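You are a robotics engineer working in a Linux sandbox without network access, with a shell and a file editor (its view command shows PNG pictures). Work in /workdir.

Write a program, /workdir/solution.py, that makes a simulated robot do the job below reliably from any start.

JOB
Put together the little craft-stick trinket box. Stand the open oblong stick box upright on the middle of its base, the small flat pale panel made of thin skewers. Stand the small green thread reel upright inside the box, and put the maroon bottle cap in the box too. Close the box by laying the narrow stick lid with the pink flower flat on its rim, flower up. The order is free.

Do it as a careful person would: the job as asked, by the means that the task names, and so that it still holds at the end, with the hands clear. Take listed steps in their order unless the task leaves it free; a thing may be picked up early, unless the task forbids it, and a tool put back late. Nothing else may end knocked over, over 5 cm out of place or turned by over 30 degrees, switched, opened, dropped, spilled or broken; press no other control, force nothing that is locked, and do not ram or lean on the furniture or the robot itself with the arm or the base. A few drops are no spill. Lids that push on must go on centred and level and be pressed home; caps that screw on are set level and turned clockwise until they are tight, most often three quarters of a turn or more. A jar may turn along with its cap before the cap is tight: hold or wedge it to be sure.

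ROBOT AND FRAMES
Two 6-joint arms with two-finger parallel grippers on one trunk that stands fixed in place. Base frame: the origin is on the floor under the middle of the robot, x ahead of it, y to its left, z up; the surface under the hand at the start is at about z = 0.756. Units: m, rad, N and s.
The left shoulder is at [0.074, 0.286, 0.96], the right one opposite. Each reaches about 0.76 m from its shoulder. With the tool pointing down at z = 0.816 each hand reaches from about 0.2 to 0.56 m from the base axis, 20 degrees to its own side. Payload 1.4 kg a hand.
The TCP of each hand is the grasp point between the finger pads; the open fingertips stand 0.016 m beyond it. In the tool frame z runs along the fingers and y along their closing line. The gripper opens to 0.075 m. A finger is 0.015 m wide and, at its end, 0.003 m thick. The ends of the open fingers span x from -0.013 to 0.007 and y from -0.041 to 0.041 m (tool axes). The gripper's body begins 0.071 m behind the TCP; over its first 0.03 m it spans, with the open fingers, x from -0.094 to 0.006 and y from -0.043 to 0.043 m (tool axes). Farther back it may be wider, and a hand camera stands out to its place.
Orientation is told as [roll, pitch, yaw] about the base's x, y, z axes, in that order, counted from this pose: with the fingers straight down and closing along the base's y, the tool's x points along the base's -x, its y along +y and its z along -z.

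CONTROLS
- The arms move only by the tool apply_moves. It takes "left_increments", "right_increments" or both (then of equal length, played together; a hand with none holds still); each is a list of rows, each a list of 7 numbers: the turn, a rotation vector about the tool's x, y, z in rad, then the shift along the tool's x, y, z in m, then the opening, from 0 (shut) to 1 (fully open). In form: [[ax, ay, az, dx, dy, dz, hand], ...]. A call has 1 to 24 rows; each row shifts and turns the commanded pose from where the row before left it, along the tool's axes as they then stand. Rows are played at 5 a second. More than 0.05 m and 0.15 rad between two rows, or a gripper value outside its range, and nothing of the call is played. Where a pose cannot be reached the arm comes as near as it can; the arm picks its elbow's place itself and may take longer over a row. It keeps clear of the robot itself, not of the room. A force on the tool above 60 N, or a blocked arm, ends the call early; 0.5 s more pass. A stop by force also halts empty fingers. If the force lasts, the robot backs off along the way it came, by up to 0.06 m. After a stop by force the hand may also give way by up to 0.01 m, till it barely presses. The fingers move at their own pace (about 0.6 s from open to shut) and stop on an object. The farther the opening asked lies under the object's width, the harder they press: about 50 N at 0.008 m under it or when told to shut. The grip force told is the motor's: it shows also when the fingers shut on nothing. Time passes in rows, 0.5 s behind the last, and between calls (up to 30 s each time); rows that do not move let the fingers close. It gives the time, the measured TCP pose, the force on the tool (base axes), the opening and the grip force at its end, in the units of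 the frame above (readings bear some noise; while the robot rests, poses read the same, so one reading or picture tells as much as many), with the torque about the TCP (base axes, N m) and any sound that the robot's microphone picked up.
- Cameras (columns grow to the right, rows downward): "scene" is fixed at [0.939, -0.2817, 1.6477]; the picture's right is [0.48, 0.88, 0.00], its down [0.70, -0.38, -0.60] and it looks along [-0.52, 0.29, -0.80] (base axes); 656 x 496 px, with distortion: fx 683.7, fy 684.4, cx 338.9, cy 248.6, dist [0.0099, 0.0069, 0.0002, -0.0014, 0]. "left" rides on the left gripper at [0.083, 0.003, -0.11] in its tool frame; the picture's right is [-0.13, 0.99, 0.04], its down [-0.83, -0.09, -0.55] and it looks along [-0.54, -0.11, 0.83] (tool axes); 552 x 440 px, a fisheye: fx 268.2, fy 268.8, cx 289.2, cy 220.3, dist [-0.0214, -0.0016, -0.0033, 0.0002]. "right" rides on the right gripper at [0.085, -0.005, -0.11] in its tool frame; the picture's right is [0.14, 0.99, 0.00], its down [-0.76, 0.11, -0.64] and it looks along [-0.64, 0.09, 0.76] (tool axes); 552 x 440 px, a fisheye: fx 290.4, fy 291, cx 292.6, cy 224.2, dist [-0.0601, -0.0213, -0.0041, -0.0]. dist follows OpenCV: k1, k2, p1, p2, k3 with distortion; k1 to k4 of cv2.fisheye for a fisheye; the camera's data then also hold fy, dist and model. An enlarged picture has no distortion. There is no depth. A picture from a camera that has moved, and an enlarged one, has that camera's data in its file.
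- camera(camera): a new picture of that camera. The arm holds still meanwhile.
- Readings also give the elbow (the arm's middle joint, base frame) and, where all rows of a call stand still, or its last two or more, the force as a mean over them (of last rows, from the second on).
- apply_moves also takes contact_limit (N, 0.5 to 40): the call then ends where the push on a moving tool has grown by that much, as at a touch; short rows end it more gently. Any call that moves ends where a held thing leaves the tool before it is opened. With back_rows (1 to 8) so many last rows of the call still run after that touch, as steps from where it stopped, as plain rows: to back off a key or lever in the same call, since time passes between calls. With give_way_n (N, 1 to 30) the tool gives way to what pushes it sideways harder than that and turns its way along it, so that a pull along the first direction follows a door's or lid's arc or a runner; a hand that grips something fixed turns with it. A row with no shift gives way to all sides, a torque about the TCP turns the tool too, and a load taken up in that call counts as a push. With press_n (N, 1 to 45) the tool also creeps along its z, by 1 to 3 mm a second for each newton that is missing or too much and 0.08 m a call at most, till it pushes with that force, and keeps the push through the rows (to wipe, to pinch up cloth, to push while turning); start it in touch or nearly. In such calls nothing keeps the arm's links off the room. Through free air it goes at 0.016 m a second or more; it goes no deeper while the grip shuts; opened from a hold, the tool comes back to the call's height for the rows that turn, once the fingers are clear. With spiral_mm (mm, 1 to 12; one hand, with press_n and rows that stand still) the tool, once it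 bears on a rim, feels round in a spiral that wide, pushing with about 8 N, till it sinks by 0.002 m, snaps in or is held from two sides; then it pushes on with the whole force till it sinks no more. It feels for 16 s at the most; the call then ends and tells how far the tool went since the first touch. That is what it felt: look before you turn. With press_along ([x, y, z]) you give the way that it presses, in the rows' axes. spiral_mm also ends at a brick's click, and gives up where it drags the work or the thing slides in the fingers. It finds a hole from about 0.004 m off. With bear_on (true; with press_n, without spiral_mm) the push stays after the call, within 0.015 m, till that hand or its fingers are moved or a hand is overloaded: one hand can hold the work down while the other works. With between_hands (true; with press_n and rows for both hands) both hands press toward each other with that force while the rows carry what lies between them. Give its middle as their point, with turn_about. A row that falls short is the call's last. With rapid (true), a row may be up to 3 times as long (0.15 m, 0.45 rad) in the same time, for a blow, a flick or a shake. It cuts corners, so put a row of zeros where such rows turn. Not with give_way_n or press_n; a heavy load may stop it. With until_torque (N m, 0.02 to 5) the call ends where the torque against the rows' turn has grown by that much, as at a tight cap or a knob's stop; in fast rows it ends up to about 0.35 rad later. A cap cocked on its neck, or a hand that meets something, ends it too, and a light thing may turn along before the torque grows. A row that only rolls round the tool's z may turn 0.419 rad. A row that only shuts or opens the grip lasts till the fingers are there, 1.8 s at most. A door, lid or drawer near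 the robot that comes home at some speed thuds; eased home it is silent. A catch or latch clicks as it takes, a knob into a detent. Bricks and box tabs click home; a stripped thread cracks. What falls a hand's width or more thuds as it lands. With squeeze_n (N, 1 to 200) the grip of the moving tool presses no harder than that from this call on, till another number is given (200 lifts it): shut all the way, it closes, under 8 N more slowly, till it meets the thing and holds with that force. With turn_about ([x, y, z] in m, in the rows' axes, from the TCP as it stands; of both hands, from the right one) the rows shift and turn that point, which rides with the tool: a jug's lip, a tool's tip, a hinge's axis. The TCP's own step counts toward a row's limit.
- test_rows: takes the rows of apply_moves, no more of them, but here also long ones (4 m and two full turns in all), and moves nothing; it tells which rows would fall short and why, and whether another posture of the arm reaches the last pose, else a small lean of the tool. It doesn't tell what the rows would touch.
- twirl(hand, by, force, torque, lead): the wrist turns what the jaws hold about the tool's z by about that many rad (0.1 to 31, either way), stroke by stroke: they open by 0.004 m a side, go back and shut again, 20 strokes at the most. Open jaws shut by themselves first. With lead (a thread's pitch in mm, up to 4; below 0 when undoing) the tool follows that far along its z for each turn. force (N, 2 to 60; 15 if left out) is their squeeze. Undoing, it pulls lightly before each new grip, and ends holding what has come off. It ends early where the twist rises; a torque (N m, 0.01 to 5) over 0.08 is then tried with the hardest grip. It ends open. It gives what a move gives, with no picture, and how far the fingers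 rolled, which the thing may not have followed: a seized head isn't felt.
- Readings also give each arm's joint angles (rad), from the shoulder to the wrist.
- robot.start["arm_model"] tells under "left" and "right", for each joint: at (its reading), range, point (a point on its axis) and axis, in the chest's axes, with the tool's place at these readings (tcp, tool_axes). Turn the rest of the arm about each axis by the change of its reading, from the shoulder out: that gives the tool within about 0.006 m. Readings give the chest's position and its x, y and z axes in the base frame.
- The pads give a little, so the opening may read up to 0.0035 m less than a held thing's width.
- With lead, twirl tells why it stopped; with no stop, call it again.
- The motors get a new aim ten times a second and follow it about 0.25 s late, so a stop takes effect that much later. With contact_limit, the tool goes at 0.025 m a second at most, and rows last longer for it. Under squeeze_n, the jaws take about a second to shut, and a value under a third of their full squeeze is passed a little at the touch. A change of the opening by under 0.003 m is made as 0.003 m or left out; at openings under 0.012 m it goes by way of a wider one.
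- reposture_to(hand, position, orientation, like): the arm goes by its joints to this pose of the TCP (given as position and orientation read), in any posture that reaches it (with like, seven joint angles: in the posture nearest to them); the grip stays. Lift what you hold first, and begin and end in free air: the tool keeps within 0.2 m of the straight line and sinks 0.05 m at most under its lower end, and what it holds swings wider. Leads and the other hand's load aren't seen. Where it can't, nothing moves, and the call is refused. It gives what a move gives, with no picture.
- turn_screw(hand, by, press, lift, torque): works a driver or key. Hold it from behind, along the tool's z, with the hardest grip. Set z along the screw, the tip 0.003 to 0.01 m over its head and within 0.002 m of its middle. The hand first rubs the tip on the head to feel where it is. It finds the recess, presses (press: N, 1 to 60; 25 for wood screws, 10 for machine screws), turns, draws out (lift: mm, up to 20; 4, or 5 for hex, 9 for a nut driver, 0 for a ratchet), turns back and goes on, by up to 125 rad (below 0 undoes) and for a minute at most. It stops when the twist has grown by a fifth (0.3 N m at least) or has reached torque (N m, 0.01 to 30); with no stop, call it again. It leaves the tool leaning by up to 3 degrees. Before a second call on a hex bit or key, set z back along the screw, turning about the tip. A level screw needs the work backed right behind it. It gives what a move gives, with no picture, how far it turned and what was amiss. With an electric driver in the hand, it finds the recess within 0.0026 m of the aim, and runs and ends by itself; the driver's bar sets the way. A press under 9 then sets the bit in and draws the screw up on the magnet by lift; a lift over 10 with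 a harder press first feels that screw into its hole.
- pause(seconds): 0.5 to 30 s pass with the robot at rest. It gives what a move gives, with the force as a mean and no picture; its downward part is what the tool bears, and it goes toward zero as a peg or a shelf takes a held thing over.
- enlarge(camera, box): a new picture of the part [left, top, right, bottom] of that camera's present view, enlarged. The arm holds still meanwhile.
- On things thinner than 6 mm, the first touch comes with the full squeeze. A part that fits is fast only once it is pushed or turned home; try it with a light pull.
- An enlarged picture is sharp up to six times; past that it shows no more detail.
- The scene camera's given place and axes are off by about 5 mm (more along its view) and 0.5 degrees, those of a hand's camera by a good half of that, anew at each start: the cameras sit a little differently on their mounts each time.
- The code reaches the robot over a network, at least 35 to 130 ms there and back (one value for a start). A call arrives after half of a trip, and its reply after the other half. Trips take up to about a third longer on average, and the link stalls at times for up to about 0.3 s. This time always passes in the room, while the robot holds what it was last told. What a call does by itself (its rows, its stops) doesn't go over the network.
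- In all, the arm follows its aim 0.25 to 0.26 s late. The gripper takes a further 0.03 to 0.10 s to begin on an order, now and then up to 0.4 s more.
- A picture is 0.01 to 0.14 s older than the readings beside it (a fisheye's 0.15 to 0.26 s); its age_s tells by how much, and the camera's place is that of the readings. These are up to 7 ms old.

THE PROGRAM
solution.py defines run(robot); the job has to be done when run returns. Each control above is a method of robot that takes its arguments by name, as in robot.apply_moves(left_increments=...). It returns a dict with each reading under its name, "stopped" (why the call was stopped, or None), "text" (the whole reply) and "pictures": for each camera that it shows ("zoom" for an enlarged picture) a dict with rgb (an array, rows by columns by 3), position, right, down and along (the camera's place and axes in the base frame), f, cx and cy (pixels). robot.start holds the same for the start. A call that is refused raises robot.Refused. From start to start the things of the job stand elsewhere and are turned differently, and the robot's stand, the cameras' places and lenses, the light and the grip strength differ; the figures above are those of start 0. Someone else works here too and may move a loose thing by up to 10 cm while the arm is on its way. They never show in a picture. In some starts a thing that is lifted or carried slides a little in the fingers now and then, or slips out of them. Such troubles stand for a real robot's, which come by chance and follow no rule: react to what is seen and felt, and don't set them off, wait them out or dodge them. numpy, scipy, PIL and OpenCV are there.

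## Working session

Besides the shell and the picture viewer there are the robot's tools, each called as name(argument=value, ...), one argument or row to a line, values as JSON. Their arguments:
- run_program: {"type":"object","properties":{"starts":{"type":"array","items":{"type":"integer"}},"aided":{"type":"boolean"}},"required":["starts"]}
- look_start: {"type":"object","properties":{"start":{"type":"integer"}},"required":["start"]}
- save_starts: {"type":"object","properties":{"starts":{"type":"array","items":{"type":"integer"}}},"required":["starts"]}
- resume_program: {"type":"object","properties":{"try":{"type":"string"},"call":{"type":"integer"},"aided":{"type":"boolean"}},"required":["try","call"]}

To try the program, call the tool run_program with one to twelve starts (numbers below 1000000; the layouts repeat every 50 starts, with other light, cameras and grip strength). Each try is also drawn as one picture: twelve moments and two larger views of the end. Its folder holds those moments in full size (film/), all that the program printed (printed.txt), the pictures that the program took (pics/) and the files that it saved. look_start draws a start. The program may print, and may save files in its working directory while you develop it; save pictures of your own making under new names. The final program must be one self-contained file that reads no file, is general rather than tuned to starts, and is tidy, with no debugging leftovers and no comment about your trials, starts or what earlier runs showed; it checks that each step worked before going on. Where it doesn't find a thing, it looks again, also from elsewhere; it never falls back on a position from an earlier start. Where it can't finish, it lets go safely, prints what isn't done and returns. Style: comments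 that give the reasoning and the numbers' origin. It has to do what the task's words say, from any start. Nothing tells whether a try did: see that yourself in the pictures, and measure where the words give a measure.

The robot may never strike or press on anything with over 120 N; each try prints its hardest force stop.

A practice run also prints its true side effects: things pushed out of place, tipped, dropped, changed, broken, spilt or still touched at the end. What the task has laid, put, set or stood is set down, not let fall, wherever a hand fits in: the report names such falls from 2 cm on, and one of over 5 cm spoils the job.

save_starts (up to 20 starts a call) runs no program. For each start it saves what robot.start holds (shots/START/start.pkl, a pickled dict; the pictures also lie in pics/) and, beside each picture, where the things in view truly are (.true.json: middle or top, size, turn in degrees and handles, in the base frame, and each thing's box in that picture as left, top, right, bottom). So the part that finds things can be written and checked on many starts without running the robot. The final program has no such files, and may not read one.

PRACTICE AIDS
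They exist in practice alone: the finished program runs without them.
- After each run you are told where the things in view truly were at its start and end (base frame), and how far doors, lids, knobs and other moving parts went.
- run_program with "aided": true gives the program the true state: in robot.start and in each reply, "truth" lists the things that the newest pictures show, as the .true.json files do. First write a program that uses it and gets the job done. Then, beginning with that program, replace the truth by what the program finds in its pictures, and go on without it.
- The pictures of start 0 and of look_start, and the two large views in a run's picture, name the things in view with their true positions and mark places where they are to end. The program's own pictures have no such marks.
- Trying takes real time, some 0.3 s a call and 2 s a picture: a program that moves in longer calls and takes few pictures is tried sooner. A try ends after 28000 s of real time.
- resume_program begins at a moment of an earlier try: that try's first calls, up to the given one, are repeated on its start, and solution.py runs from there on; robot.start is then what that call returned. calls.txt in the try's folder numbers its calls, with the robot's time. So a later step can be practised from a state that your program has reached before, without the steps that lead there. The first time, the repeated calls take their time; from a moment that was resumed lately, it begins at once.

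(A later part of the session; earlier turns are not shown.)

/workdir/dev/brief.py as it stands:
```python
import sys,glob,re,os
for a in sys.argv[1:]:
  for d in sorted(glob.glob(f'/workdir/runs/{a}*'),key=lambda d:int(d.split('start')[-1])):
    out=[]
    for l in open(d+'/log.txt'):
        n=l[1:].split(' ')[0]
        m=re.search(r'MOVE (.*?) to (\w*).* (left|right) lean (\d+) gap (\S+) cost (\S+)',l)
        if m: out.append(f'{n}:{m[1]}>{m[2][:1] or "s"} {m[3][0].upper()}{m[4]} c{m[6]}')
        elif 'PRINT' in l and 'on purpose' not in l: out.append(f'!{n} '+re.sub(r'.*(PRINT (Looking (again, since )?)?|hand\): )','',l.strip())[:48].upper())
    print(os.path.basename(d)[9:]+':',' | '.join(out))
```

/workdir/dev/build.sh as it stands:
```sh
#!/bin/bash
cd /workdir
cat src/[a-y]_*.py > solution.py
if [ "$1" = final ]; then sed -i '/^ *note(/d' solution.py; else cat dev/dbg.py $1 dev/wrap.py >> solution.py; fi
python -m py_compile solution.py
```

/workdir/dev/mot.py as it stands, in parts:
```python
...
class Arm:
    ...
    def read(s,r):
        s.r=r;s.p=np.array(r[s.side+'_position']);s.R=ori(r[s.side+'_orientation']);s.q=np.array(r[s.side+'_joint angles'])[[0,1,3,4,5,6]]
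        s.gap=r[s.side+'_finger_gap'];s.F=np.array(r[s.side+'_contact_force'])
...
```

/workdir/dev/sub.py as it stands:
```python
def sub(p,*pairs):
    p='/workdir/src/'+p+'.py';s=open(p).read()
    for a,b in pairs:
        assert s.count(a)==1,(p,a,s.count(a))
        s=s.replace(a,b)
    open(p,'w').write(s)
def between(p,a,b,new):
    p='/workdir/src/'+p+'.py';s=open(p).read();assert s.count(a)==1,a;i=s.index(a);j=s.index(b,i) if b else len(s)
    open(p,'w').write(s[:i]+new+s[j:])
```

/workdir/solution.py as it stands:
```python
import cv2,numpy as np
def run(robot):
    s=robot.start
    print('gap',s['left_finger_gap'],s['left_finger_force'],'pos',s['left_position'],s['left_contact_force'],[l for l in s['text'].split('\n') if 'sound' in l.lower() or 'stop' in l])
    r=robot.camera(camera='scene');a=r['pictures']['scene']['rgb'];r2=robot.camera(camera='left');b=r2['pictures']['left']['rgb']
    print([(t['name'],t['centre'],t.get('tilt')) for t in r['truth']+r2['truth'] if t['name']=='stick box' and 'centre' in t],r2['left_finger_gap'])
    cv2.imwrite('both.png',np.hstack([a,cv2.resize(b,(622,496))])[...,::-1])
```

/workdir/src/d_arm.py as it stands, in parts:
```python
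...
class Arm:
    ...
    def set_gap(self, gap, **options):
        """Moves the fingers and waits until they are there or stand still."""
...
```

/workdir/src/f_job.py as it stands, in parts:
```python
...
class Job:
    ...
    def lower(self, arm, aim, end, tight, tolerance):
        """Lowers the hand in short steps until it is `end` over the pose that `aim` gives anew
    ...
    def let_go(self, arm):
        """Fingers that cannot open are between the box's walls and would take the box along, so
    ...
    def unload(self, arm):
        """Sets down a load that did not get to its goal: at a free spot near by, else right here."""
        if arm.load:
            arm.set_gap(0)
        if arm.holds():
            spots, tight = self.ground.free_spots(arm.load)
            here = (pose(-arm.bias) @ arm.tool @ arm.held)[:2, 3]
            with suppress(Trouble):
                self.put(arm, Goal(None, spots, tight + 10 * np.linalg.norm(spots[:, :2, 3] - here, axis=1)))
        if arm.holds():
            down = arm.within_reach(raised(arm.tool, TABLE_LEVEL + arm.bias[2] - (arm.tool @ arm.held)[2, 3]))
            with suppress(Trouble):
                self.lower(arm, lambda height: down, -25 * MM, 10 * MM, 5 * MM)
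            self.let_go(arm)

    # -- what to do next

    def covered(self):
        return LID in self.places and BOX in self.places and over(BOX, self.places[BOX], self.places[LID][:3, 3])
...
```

```bash
cd /workdir && python - <<'E'
exec(open('/workdir/dev/sub.py').read())
sub('f_job',('''                self.lower(arm, lambda height: down, -25 * MM, 10 * MM, 5 * MM)
            self.let_go(arm)
''','''                self.lower(arm, lambda height: down, -25 * MM, 10 * MM, 5 * MM)
            self.let_go(arm)
        # Fingers that lost their load have gone on shutting, and may have caught it by a thinner part.
        if arm.opening * FULL_GAP < max(arm.gap - MM, MM):
            arm.set_gap(arm.gap + 8 * MM)
'''))
E
for s in 112 64; do awk '/MOVE box to panel/{f=1} f' runs/034_start$s/log.txt | sed 's/  */ /g' | awk '/seat cost/{g=1} g' | awk '{print} /survey box/{exit}' | grep -E "look|hold|seat|survey" | cut -c1-150 | sed 's/ | true//;s/esttilt/et/' | awk 'NR<5 || NR%3==0 || /survey|at seat/'; done
```

```text
[36 49s] seat cost 0.7 [0. 0. 7.] 0
[39 57s] hold box 8.2 -0.12 [522.8 192.5 793. ] yaw 172 tilt 1 err [ 1. 6.1 -1.4] et 2.1
[41 57s] look panel [64.6 1.2] [528. 133.6 770. ] yaw -8 tilt 0 err [-1.6 5.3 -0.4] et 0.0
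[41 57s] seat cost 1.0 [0. 0. 7.] 0
[44 59s] look panel [55.2 1.3] [528. 133.6 770. ] yaw -8 tilt 0 err [-3.3 4.2 -0.4] et 0.0
[48 60s] hold box 8.2 -0.12 [524.8 132.5 790. ] yaw 172 tilt 1 err [0.2 4.7 1.1] et 2.5
[53 63s] look panel [51. 1.4] [528. 133.6 770. ] yaw -8 tilt 0 err [-4. 3.1 0.8] et 0.0
[57 64s] hold box 8.2 -0.12 [522.8 132.5 777. ] yaw 172 tilt 2 err [-0.4 5.1 0.9] et 3.8
[57 64s] at seat [ 1.4 -1.4 0.1 -1.7 -1.5 -0.6] [522.8 132.5 777. ] yaw 172 tilt 2 err [-0.4 5.1 0.9] et 3.8
[73 78s] survey panel [528. 133.6 770. ] yaw -8 tilt 0 err [ -0.3 -7.2 -10. ] et 0.0
[73 78s] survey box [522.8 132.4 777. ] yaw 173 tilt 0 err [ 2.6 -7. -10. ] et 0.0
[254 214s] seat cost 0.0 [0. 0. 7.] 180
[257 222s] hold box 65.8 -0.12 [ 450.6 -111.3 780. ] yaw -94 tilt 4 err [0.3 8.1 3.1] et 2.6
[259 222s] look panel [69.8 0.7] [ 506.6 -139. 754. ] yaw -93 tilt 0 err [ 0.6 10.5 0.8] et 0.0
[259 222s] seat cost 0.0 [0. 0. 7.] 180
[262 225s] look panel [27.1 3.5] [ 506.6 -139. 754. ] yaw -93 tilt 0 err [1.6 6.4 0.5] et 0.0
[266 226s] hold box 65.8 -0.12 [ 506.6 -136.4 773. ] yaw -93 tilt 3 err [1.5 4.1 3.1] et 2.2
[271 228s] look panel [24. 8.6] [ 506.6 -139. 754. ] yaw -93 tilt 0 err [1.5 5.8 0.4] et 0.0
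[275 229s] hold box 65.8 -0.12 [ 506.7 -138.4 761. ] yaw -92 tilt 4 err [0.9 4.8 2.8] et 2.8
[280 232s] look panel [27.1 4. ] [ 506.6 -139. 754. ] yaw -93 tilt 0 err [0.9 5. 0.4] et 0.0
[284 233s] hold box 65.5 -0.12 [ 509.6 -137.4 761. ] yaw -93 tilt 3 err [1.5 5.2 3. ] et 2.4
[287 234s] at seat [-2.7 -1.5 -1.9 -0.1 -0.8 -0.6] [ 509.6 -137.4 761. ] yaw -93 tilt 3 err [0.3 4.9 2.3] et 2.6
[308 249s] survey panel [ 505.6 -140. 754. ] yaw -93 tilt 0 err [2.2 3. 6. ] et 0.0
[308 249s] survey box [ 508.6 -134.2 761. ] yaw -96 tilt 0 err [3.4 2.6 6. ] et 0.0
```

```bash
cd /workdir && dev/build.sh && cp -r src dev/src_v7
```

```text
(no output)
```

run_program(
  starts=[128,150,151,152,153,154,155,156,157,158,159,160],
  aided=true,
)

```text
start 128: the program ran to its end; ended at 349 s after 462 calls; force stops 0; side effects: none; picture: runs/037_start128/film.png
truly, at the start (base frame, m): stick box middle [0.591, -0.014, 0.785], turned -166.0 degrees; middle of the skewer panel, across the skewers top [0.558, 0.134, 0.77], turned 9.0 degrees; green thread reel middle [0.539, 0.265, 0.772], turned -51.0 degrees; stick box top [0.59, -0.012, 0.772], turned -162.0 degrees; maroon bottle cap middle [0.504, 0.348, 0.768], turned -8.0 degrees; flower lid middle [0.412, -0.074, 0.775], turned -114.0 degrees; peg lever middle [0.449, 0.202, 0.773], turned to -0.0 degrees (shut 0.0, open 16.0); clamping peg middle [0.45, 0.209, 0.766], turned -93.0 degrees; skewer panel middle [0.558, 0.134, 0.766], turned 9.0 degrees
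truly, at the end (base frame, m): stick box middle [0.557, 0.133, 0.792], turned 94.0 degrees; middle of the skewer panel, across the skewers top [0.558, 0.134, 0.77], turned 9.0 degrees; green thread reel middle [0.557, 0.154, 0.789], turned -130.0 degrees; stick box top [0.56, 0.133, 0.779], turned 98.0 degrees; maroon bottle cap middle [0.559, 0.115, 0.785], turned 154.0 degrees; flower lid middle [0.561, 0.131, 0.828], turned -76.0 degrees; cotton rag middle [0.547, 0.713, 0.763], its own corners [[0.394, 0.84, 0.764], [0.416, 0.58, 0.765], [0.681, 0.596, 0.763], [0.66, 0.854, 0.765]], 100% lying open
truly, parts that move: peg lever turns from 0 (shut) to 16 (open) degrees: -0 at the start, -0 to -0 on the way, -0 at the end
The trinket box is put together.

start 150: the program ran to its end; ended at 376 s after 449 calls; force stops 0; side effects: none; picture: runs/037_start150/film.png
truly, at the start (base frame, m): stick box middle [0.518, -0.142, 0.779], turned -9.0 degrees; middle of the skewer panel, across the skewers top [0.555, -0.019, 0.763], turned -154.0 degrees; green thread reel middle [0.405, 0.151, 0.766], turned 107.0 degrees; stick box top [0.518, -0.145, 0.765], turned -5.0 degrees; maroon bottle cap middle [0.538, 0.262, 0.762], turned -120.0 degrees; flower lid middle [0.381, -0.241, 0.769], turned 95.0 degrees; peg lever middle [0.443, 0.069, 0.767], turned to -0.0 degrees (shut 0.0, open 16.0); clamping peg middle [0.444, 0.075, 0.76], turned -96.0 degrees; skewer panel middle [0.555, -0.019, 0.76], turned -154.0 degrees
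truly, at the end (base frame, m): stick box middle [0.555, -0.019, 0.786], turned 109.0 degrees; middle of the skewer panel, across the skewers top [0.555, -0.019, 0.763], turned -154.0 degrees; green thread reel middle [0.548, 0.002, 0.782], turned 34.0 degrees; stick box top [0.558, -0.018, 0.772], turned 113.0 degrees; maroon bottle cap middle [0.565, -0.036, 0.778], turned -107.0 degrees; flower lid middle [0.561, -0.013, 0.821], turned 119.0 degrees
truly, parts that move: peg lever turns from 0 (shut) to 16 (open) degrees: -0 at the start, -0 to -0 on the way, -0 at the end
The trinket box is put together.

start 151: the program ran to its end; ended at 714 s after 811 calls; force stops 0; side effects: none; picture: runs/037_start151/film.png
truly, at the start (base frame, m): stick box middle [0.593, -0.148, 0.784], turned 143.0 degrees; middle of the skewer panel, across the skewers top [0.534, 0.031, 0.768], turned 166.0 degrees; green thread reel middle [0.55, 0.158, 0.771], turned -18.0 degrees; stick box top [0.594, -0.146, 0.77], turned 147.0 degrees; maroon bottle cap middle [0.454, 0.258, 0.767], turned -11.0 degrees; flower lid middle [0.433, -0.229, 0.774], turned 100.0 degrees; peg lever middle [0.434, 0.081, 0.772], turned to -0.0 degrees (shut 0.0, open 16.0); clamping peg middle [0.433, 0.087, 0.764], turned -85.0 degrees; skewer panel middle [0.534, 0.031, 0.764], turned 166.0 degrees
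truly, at the end (base frame, m): stick box middle [0.538, 0.031, 0.791], turned -111.0 degrees; middle of the skewer panel, across the skewers top [0.534, 0.031, 0.768], turned 166.0 degrees; green thread reel middle [0.53, 0.015, 0.787], turned -139.0 degrees; stick box top [0.536, 0.032, 0.777], turned -107.0 degrees; maroon bottle cap middle [0.54, 0.049, 0.783], turned 2.0 degrees; flower lid middle [0.539, 0.034, 0.826], turned -102.0 degrees
truly, parts that move: peg lever turns from 0 (shut) to 16 (open) degrees: -0 at the start, -0 to -0 on the way, -0 at the end
The trinket box is put together.

start 152: the program ran to its end; ended at 292 s after 365 calls; force stops 0; side effects: none; picture: runs/037_start152/film.png
truly, at the start (base frame, m): stick box middle [0.508, -0.21, 0.79], turned -155.0 degrees; middle of the skewer panel, across the skewers top [0.521, -0.023, 0.775], turned -154.0 degrees; green thread reel middle [0.582, 0.158, 0.778], turned 87.0 degrees; stick box top [0.506, -0.208, 0.777], turned -151.0 degrees; maroon bottle cap middle [0.354, 0.205, 0.774], turned -97.0 degrees; flower lid middle [0.38, -0.126, 0.781], turned 126.0 degrees; peg lever middle [0.436, 0.154, 0.779], turned to -0.0 degrees (shut 0.0, open 16.0); clamping peg middle [0.436, 0.161, 0.771], turned -90.0 degrees; skewer panel middle [0.521, -0.023, 0.771], turned -154.0 degrees
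truly, at the end (base frame, m): stick box middle [0.516, -0.022, 0.797], turned 110.0 degrees; middle of the skewer panel, across the skewers top [0.521, -0.023, 0.775], turned -154.0 degrees; green thread reel middle [0.512, -0.003, 0.794], turned 9.0 degrees; stick box top [0.519, -0.021, 0.784], turned 114.0 degrees; maroon bottle cap middle [0.523, -0.037, 0.79], turned -7.0 degrees; flower lid middle [0.521, -0.018, 0.833], turned 117.0 degrees
truly, parts that move: peg lever turns from 0 (shut) to 16 (open) degrees: -0 at the start, -0 to -0 on the way, -0 at the end
The trinket box is put together.

start 153: the program ran to its end; ended at 371 s after 465 calls; force stops 0; side effects: none; picture: runs/037_start153/film.png
truly, at the start (base frame, m): stick box middle [0.598, -0.145, 0.787], turned -128.0 degrees; middle of the skewer panel, across the skewers top [0.489, -0.009, 0.772], turned -13.0 degrees; green thread reel middle [0.493, 0.164, 0.775], turned 42.0 degrees; stick box top [0.596, -0.144, 0.774], turned -124.0 degrees; maroon bottle cap middle [0.399, 0.294, 0.771], turned -178.0 degrees; flower lid middle [0.482, -0.222, 0.778], turned 77.0 degrees; peg lever middle [0.447, 0.095, 0.775], turned to -0.0 degrees (shut 0.0, open 16.0); clamping peg middle [0.447, 0.102, 0.768], turned -84.0 degrees; skewer panel middle [0.489, -0.009, 0.768], turned -13.0 degrees; pen stand with a star middle [0.698, 0.184, 0.806], turned -125.0 degrees
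truly, at the end (base frame, m): stick box middle [0.491, -0.014, 0.794], turned -109.0 degrees; middle of the skewer panel, across the skewers top [0.496, -0.012, 0.772], turned -13.0 degrees; green thread reel middle [0.482, -0.033, 0.791], turned 10.0 degrees; stick box top [0.489, -0.013, 0.781], turned -105.0 degrees; maroon bottle cap middle [0.494, 0.007, 0.787], turned 160.0 degrees; flower lid middle [0.488, -0.014, 0.83], turned -100.0 degrees
truly, parts that move: peg lever turns from 0 (shut) to 16 (open) degrees: -0 at the start, -0 to -0 on the way, -0 at the end
The trinket box is put together.

start 154: the program ran to its end; ended at 285 s after 403 calls; force stops 0; side effects: none; picture: runs/037_start154/film.png
truly, at the start (base frame, m): stick box middle [0.487, -0.128, 0.791], turned -106.0 degrees; middle of the skewer panel, across the skewers top [0.52, 0.02, 0.775], turned -62.0 degrees; green thread reel middle [0.498, 0.162, 0.778], turned 26.0 degrees; stick box top [0.484, -0.128, 0.777], turned -102.0 degrees; maroon bottle cap middle [0.456, 0.346, 0.774], turned 108.0 degrees; flower lid middle [0.339, -0.171, 0.781], turned -13.0 degrees; peg lever middle [0.366, 0.105, 0.779], turned to -0.0 degrees (shut 0.0, open 16.0); clamping peg middle [0.366, 0.111, 0.772], turned -85.0 degrees; skewer panel middle [0.52, 0.02, 0.772], turned -62.0 degrees; pen stand with a star middle [0.662, 0.129, 0.81], turned -142.0 degrees
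truly, at the end (base frame, m): stick box middle [0.52, 0.017, 0.798], turned -159.0 degrees; middle of the skewer panel, across the skewers top [0.52, 0.02, 0.775], turned -62.0 degrees; green thread reel middle [0.501, 0.012, 0.794], turned 45.0 degrees; stick box top [0.519, 0.02, 0.784], turned -155.0 degrees; maroon bottle cap middle [0.537, 0.026, 0.79], turned 69.0 degrees; flower lid middle [0.52, 0.017, 0.833], turned 29.0 degrees; cotton rag middle [0.388, 0.708, 0.769], its own corners [[0.22, 0.813, 0.77], [0.276, 0.559, 0.77], [0.537, 0.609, 0.769], [0.482, 0.863, 0.77]], 100% lying open
truly, parts that move: peg lever turns from 0 (shut) to 16 (open) degrees: -0 at the start, -0 to -0 on the way, -0 at the end
The trinket box is put together.

start 155: the program ran to its end; ended at 322 s after 370 calls; force stops 0; side effects: none; picture: runs/037_start155/film.png
truly, at the start (base frame, m): stick box middle [0.587, -0.24, 0.787], turned 121.0 degrees; middle of the skewer panel, across the skewers top [0.448, -0.091, 0.771], turned 155.0 degrees; green thread reel middle [0.49, 0.132, 0.774], turned 167.0 degrees; stick box top [0.589, -0.238, 0.773], turned 125.0 degrees; maroon bottle cap middle [0.559, 0.258, 0.77], turned 99.0 degrees; flower lid middle [0.398, -0.248, 0.777], turned -179.0 degrees; skewer panel middle [0.448, -0.091, 0.768], turned 155.0 degrees; peg lever middle [0.509, 0.046, 0.775], turned to -0.0 degrees (shut 0.0, open 16.0); clamping peg middle [0.508, 0.052, 0.767], turned -88.0 degrees
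truly, at the end (base frame, m): stick box middle [0.452, -0.091, 0.794], turned -120.0 degrees; middle of the skewer panel, across the skewers top [0.448, -0.091, 0.771], turned 155.0 degrees; green thread reel middle [0.441, -0.107, 0.79], turned -176.0 degrees; stick box top [0.449, -0.09, 0.78], turned -116.0 degrees; maroon bottle cap middle [0.46, -0.073, 0.786], turned 100.0 degrees; flower lid middle [0.449, -0.09, 0.829], turned -111.0 degrees
truly, parts that move: peg lever turns from 0 (shut) to 16 (open) degrees: -0 at the start, -0 to -0 on the way, -0 at the end
The trinket box is put together.

start 156: the program ran to its end; ended at 369 s after 461 calls; force stops 0; side effects: none; picture: runs/037_start156/film.png
truly, at the start (base frame, m): stick box middle [0.618, -0.288, 0.778], turned 180.0 degrees; middle of the skewer panel, across the skewers top [0.623, -0.153, 0.763], turned -15.0 degrees; green thread reel middle [0.579, 0.116, 0.765], turned 5.0 degrees; stick box top [0.618, -0.285, 0.765], turned -176.0 degrees; maroon bottle cap middle [0.437, 0.201, 0.761], turned -153.0 degrees; flower lid middle [0.424, -0.189, 0.769], turned 12.0 degrees; peg lever middle [0.487, 0.051, 0.766], turned to -0.0 degrees (shut 0.0, open 16.0); clamping peg middle [0.487, 0.057, 0.759], turned -90.0 degrees; skewer panel middle [0.623, -0.153, 0.759], turned -15.0 degrees
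truly, at the end (base frame, m): stick box middle [0.625, -0.153, 0.785], turned 69.0 degrees; middle of the skewer panel, across the skewers top [0.623, -0.153, 0.763], turned -15.0 degrees; green thread reel middle [0.633, -0.135, 0.782], turned -104.0 degrees; stick box top [0.627, -0.154, 0.772], turned 73.0 degrees; maroon bottle cap middle [0.622, -0.172, 0.778], turned 6.0 degrees; flower lid middle [0.626, -0.155, 0.821], turned -102.0 degrees; cotton rag middle [0.518, 0.705, 0.756], its own corners [[0.36, 0.824, 0.757], [0.394, 0.566, 0.758], [0.658, 0.594, 0.756], [0.625, 0.851, 0.758]], 100% lying open
truly, parts that move: peg lever turns from 0 (shut) to 16 (open) degrees: -0 at the start, -0 to -0 on the way, -0 at the end
The trinket box is put together.

start 157: the program ran to its end; ended at 317 s after 391 calls; force stops 0; side effects: none; picture: runs/037_start157/film.png
truly, at the start (base frame, m): stick box middle [0.498, -0.201, 0.774], turned -61.0 degrees; middle of the skewer panel, across the skewers top [0.513, -0.01, 0.758], turned 139.0 degrees; green thread reel middle [0.552, 0.2, 0.761], turned -28.0 degrees; stick box top [0.496, -0.202, 0.76], turned -57.0 degrees; maroon bottle cap middle [0.548, 0.324, 0.757], turned -65.0 degrees; flower lid middle [0.369, -0.16, 0.764], turned 112.0 degrees; peg lever middle [0.432, 0.097, 0.762], turned to -0.0 degrees (shut 0.0, open 16.0); clamping peg middle [0.433, 0.103, 0.755], turned -97.0 degrees; skewer panel middle [0.513, -0.01, 0.755], turned 139.0 degrees; wood chip middle [0.683, -0.332, 0.829], turned -122.0 degrees
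truly, at the end (base frame, m): stick box middle [0.511, -0.007, 0.781], turned 42.0 degrees; middle of the skewer panel, across the skewers top [0.513, -0.01, 0.758], turned 139.0 degrees; green thread reel middle [0.526, 0.004, 0.777], turned -13.0 degrees; stick box top [0.513, -0.009, 0.767], turned 46.0 degrees; maroon bottle cap middle [0.501, -0.023, 0.773], turned 179.0 degrees; flower lid middle [0.514, -0.008, 0.817], turned 52.0 degrees
truly, parts that move: peg lever turns from 0 (shut) to 16 (open) degrees: -0 at the start, -0 to -0 on the way, -0 at the end
The trinket box is put together.

start 158: the program ran to its end; ended at 290 s after 410 calls; force stops 0; side effects: none; picture: runs/037_start158/film.png
truly, at the start (base frame, m): stick box middle [0.492, -0.031, 0.78], turned 7.0 degrees; middle of the skewer panel, across the skewers top [0.5, 0.082, 0.765], turned -81.0 degrees; green thread reel middle [0.515, 0.272, 0.768], turned 75.0 degrees; stick box top [0.493, -0.033, 0.767], turned 12.0 degrees; maroon bottle cap middle [0.475, 0.33, 0.764], turned 24.0 degrees; flower lid middle [0.344, -0.008, 0.771], turned -76.0 degrees; peg lever middle [0.347, 0.242, 0.768], turned to -0.0 degrees (shut 0.0, open 16.0); clamping peg middle [0.346, 0.249, 0.761], turned -84.0 degrees; skewer panel middle [0.5, 0.082, 0.761], turned -81.0 degrees; pen stand with a star middle [0.642, 0.213, 0.799], turned -136.0 degrees; braided stick pot middle [0.738, 0.275, 0.884], turned -74.0 degrees
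truly, at the end (base frame, m): stick box middle [0.498, 0.086, 0.787], turned 2.0 degrees; middle of the skewer panel, across the skewers top [0.5, 0.082, 0.765], turned -81.0 degrees; green thread reel middle [0.518, 0.085, 0.784], turned 80.0 degrees; stick box top [0.499, 0.083, 0.774], turned 6.0 degrees; maroon bottle cap middle [0.479, 0.08, 0.78], turned -69.0 degrees; flower lid middle [0.497, 0.086, 0.823], turned -171.0 degrees; cotton rag middle [0.359, 0.792, 0.758], its own corners [[0.188, 0.893, 0.759], [0.251, 0.64, 0.76], [0.51, 0.698, 0.758], [0.449, 0.95, 0.76]], 100% lying open; peg lever middle [0.347, 0.242, 0.768], turned to -0.0 degrees (shut 0.0, open 16.0); clamping peg middle [0.346, 0.249, 0.761], turned -84.0 degrees
truly, parts that move: peg lever turns from 0 (shut) to 16 (open) degrees: -0 at the start, -0 to -0 on the way, -0 at the end
The trinket box is put together.

start 159: the program ran to its end; ended at 412 s after 483 calls; force stops 0; side effects: none; picture: runs/037_start159/film.png
truly, at the start (base frame, m): stick box middle [0.572, -0.24, 0.778], turned 108.0 degrees; middle of the skewer panel, across the skewers top [0.577, -0.046, 0.763], turned -167.0 degrees; green thread reel middle [0.618, 0.102, 0.766], turned -42.0 degrees; stick box top [0.574, -0.239, 0.765], turned 112.0 degrees; maroon bottle cap middle [0.424, 0.109, 0.762], turned -67.0 degrees; flower lid middle [0.378, -0.23, 0.769], turned 148.0 degrees; peg lever middle [0.503, -0.001, 0.767], turned to -0.0 degrees (shut 0.0, open 16.0); clamping peg middle [0.503, 0.005, 0.759], turned -95.0 degrees; skewer panel middle [0.577, -0.046, 0.759], turned -167.0 degrees
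truly, at the end (base frame, m): stick box middle [0.574, -0.047, 0.785], turned 95.0 degrees; middle of the skewer panel, across the skewers top [0.577, -0.046, 0.763], turned -167.0 degrees; green thread reel middle [0.574, -0.025, 0.782], turned -105.0 degrees; stick box top [0.576, -0.046, 0.772], turned 99.0 degrees; maroon bottle cap middle [0.58, -0.065, 0.778], turned -54.0 degrees; flower lid middle [0.579, -0.043, 0.821], turned 105.0 degrees
truly, parts that move: peg lever turns from 0 (shut) to 16 (open) degrees: -0 at the start, -0 to -0 on the way, -0 at the end
The trinket box is put together.

start 160: the program ran to its end; ended at 351 s after 452 calls; force stops 0; side effects: none; picture: runs/037_start160/film.png
truly, at the start (base frame, m): stick box middle [0.544, -0.258, 0.783], turned -176.0 degrees; middle of the skewer panel, across the skewers top [0.548, -0.118, 0.768], turned -56.0 degrees; green thread reel middle [0.511, -0.011, 0.771], turned 121.0 degrees; stick box top [0.543, -0.255, 0.77], turned -171.0 degrees; maroon bottle cap middle [0.532, 0.135, 0.767], turned 53.0 degrees; flower lid middle [0.394, -0.203, 0.774], turned -38.0 degrees; peg lever middle [0.466, -0.002, 0.771], turned to -0.0 degrees (shut 0.0, open 16.0); clamping peg middle [0.466, 0.005, 0.764], turned -94.0 degrees; skewer panel middle [0.548, -0.118, 0.764], turned -56.0 degrees
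truly, at the end (base frame, m): stick box middle [0.549, -0.123, 0.79], turned -153.0 degrees; middle of the skewer panel, across the skewers top [0.548, -0.118, 0.768], turned -56.0 degrees; green thread reel middle [0.529, -0.133, 0.787], turned 153.0 degrees; stick box top [0.548, -0.121, 0.777], turned -148.0 degrees; maroon bottle cap middle [0.562, -0.11, 0.783], turned -25.0 degrees; flower lid middle [0.546, -0.12, 0.826], turned -144.0 degrees; cotton rag middle [0.504, 0.651, 0.761], its own corners [[0.356, 0.782, 0.762], [0.37, 0.522, 0.763], [0.635, 0.53, 0.761], [0.622, 0.789, 0.763]], 100% lying open
truly, parts that move: peg lever turns from 0 (shut) to 16 (open) degrees: -0 at the start, -0 to -0 on the way, -0 at the end
The trinket box is put together.
```

```bash
cd /workdir; ls; wc -l src/*.py; python dev/brief.py 037
```

```text
__pycache__
dev
pics
runs
shots
solution.py
src
start0
   100 src/a_head.py
   319 src/b_vision.py
   123 src/c_things.py
   329 src/d_arm.py
   337 src/e_plan.py
   632 src/f_job.py
  1840 total
128: 8:box>s R35 c13.4 | 73:cap>b L20 c2.5 | 165:reel>b L20 c3.6 | 294:box>p L30 c2.8 | 379:lid>b L30 c3.2 | !462 THE TRINKET BOX IS PUT TOGETHER.
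150: 9:box>s R20 c11.9 | 71:cap>b L20 c2.6 | 178:reel>b L20 c3.6 | 290:box>p R30 c3.3 | 367:lid>b R30 c4.0 | !449 THE TRINKET BOX IS PUT TOGETHER.
151: 8:box>s R30 c13.9 | !32 THE HELD THING LEFT THE TOOL; THE COMMANDED POSE | 43:box>s R30 c13.8 | 116:cap>b L30 c3.2 | 219:reel>b L30 c4.3 | !293 SOMETHING IS IN THE WAY OF THE REEL. | 347:reel>b R20 c3.6 | !362 THE REEL IS NO LONGER THERE. | 377:reel>b R20 c4.0 | !390 THE REEL IS NO LONGER THERE. | 405:reel>b R30 c4.2 | !411 THE REEL IS NOT WHERE IT WAS. | 426:reel>b R10 c4.4 | 530:box>p L30 c3.3 | 639:lid>b R35 c7.0 | !688 THE LID HAS SHIFTED IN THE FINGERS. | 736:lid>b R35 c3.7 | !811 THE TRINKET BOX IS PUT TOGETHER.
152: 8:box>p R30 c12.6 | 80:cap>b L35 c4.1 | 178:reel>b L30 c3.9 | 295:lid>b R30 c3.6 | !365 THE TRINKET BOX IS PUT TOGETHER.
153: 8:box>p R30 c14.5 | 81:cap>b L20 c2.5 | 206:reel>s L30 c7.1 | 273:reel>b R30 c3.9 | 380:lid>b R0 c3.4 | !465 THE TRINKET BOX IS PUT TOGETHER.
154: 8:box>p R30 c10.2 | 75:cap>b L30 c3.2 | 198:reel>b L30 c3.9 | 311:lid>b L30 c3.6 | !403 THE TRINKET BOX IS PUT TOGETHER.
155: 8:box>p R30 c12.7 | 72:cap>b L30 c3.3 | 187:reel>b R35 c6.4 | 285:lid>b R10 c3.0 | !370 THE TRINKET BOX IS PUT TOGETHER.
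156: 8:box>s R30 c12.9 | 64:cap>b L20 c2.6 | 175:reel>b L30 c4.0 | 305:box>p R30 c3.6 | 386:lid>b R35 c3.8 | !461 THE TRINKET BOX IS PUT TOGETHER.
157: 8:box>p R30 c13.5 | 74:cap>b L20 c3.2 | 195:reel>b L30 c7.3 | 303:lid>b R20 c4.2 | !391 THE TRINKET BOX IS PUT TOGETHER.
158: 9:box>p L30 c11.0 | 93:cap>b L20 c2.5 | 202:reel>b L20 c5.5 | 322:lid>b L10 c3.2 | !410 THE TRINKET BOX IS PUT TOGETHER.
159: 8:box>s R20 c14.7 | !14 THE BOX IS NOT WHERE IT WAS. | 23:box>s R35 c16.4 | 87:cap>b L20 c2.5 | 203:reel>b L30 c4.0 | 322:box>p R35 c3.9 | 397:lid>b R35 c4.4 | !483 THE TRINKET BOX IS PUT TOGETHER.
160: 9:cap>s L20 c5.3 | 78:cap>b R20 c2.6 | 203:reel>b R30 c3.9 | 299:box>p R20 c2.5 | 380:lid>b R20 c3.0 | !452 THE TRINKET BOX IS PUT TOGETHER.
```

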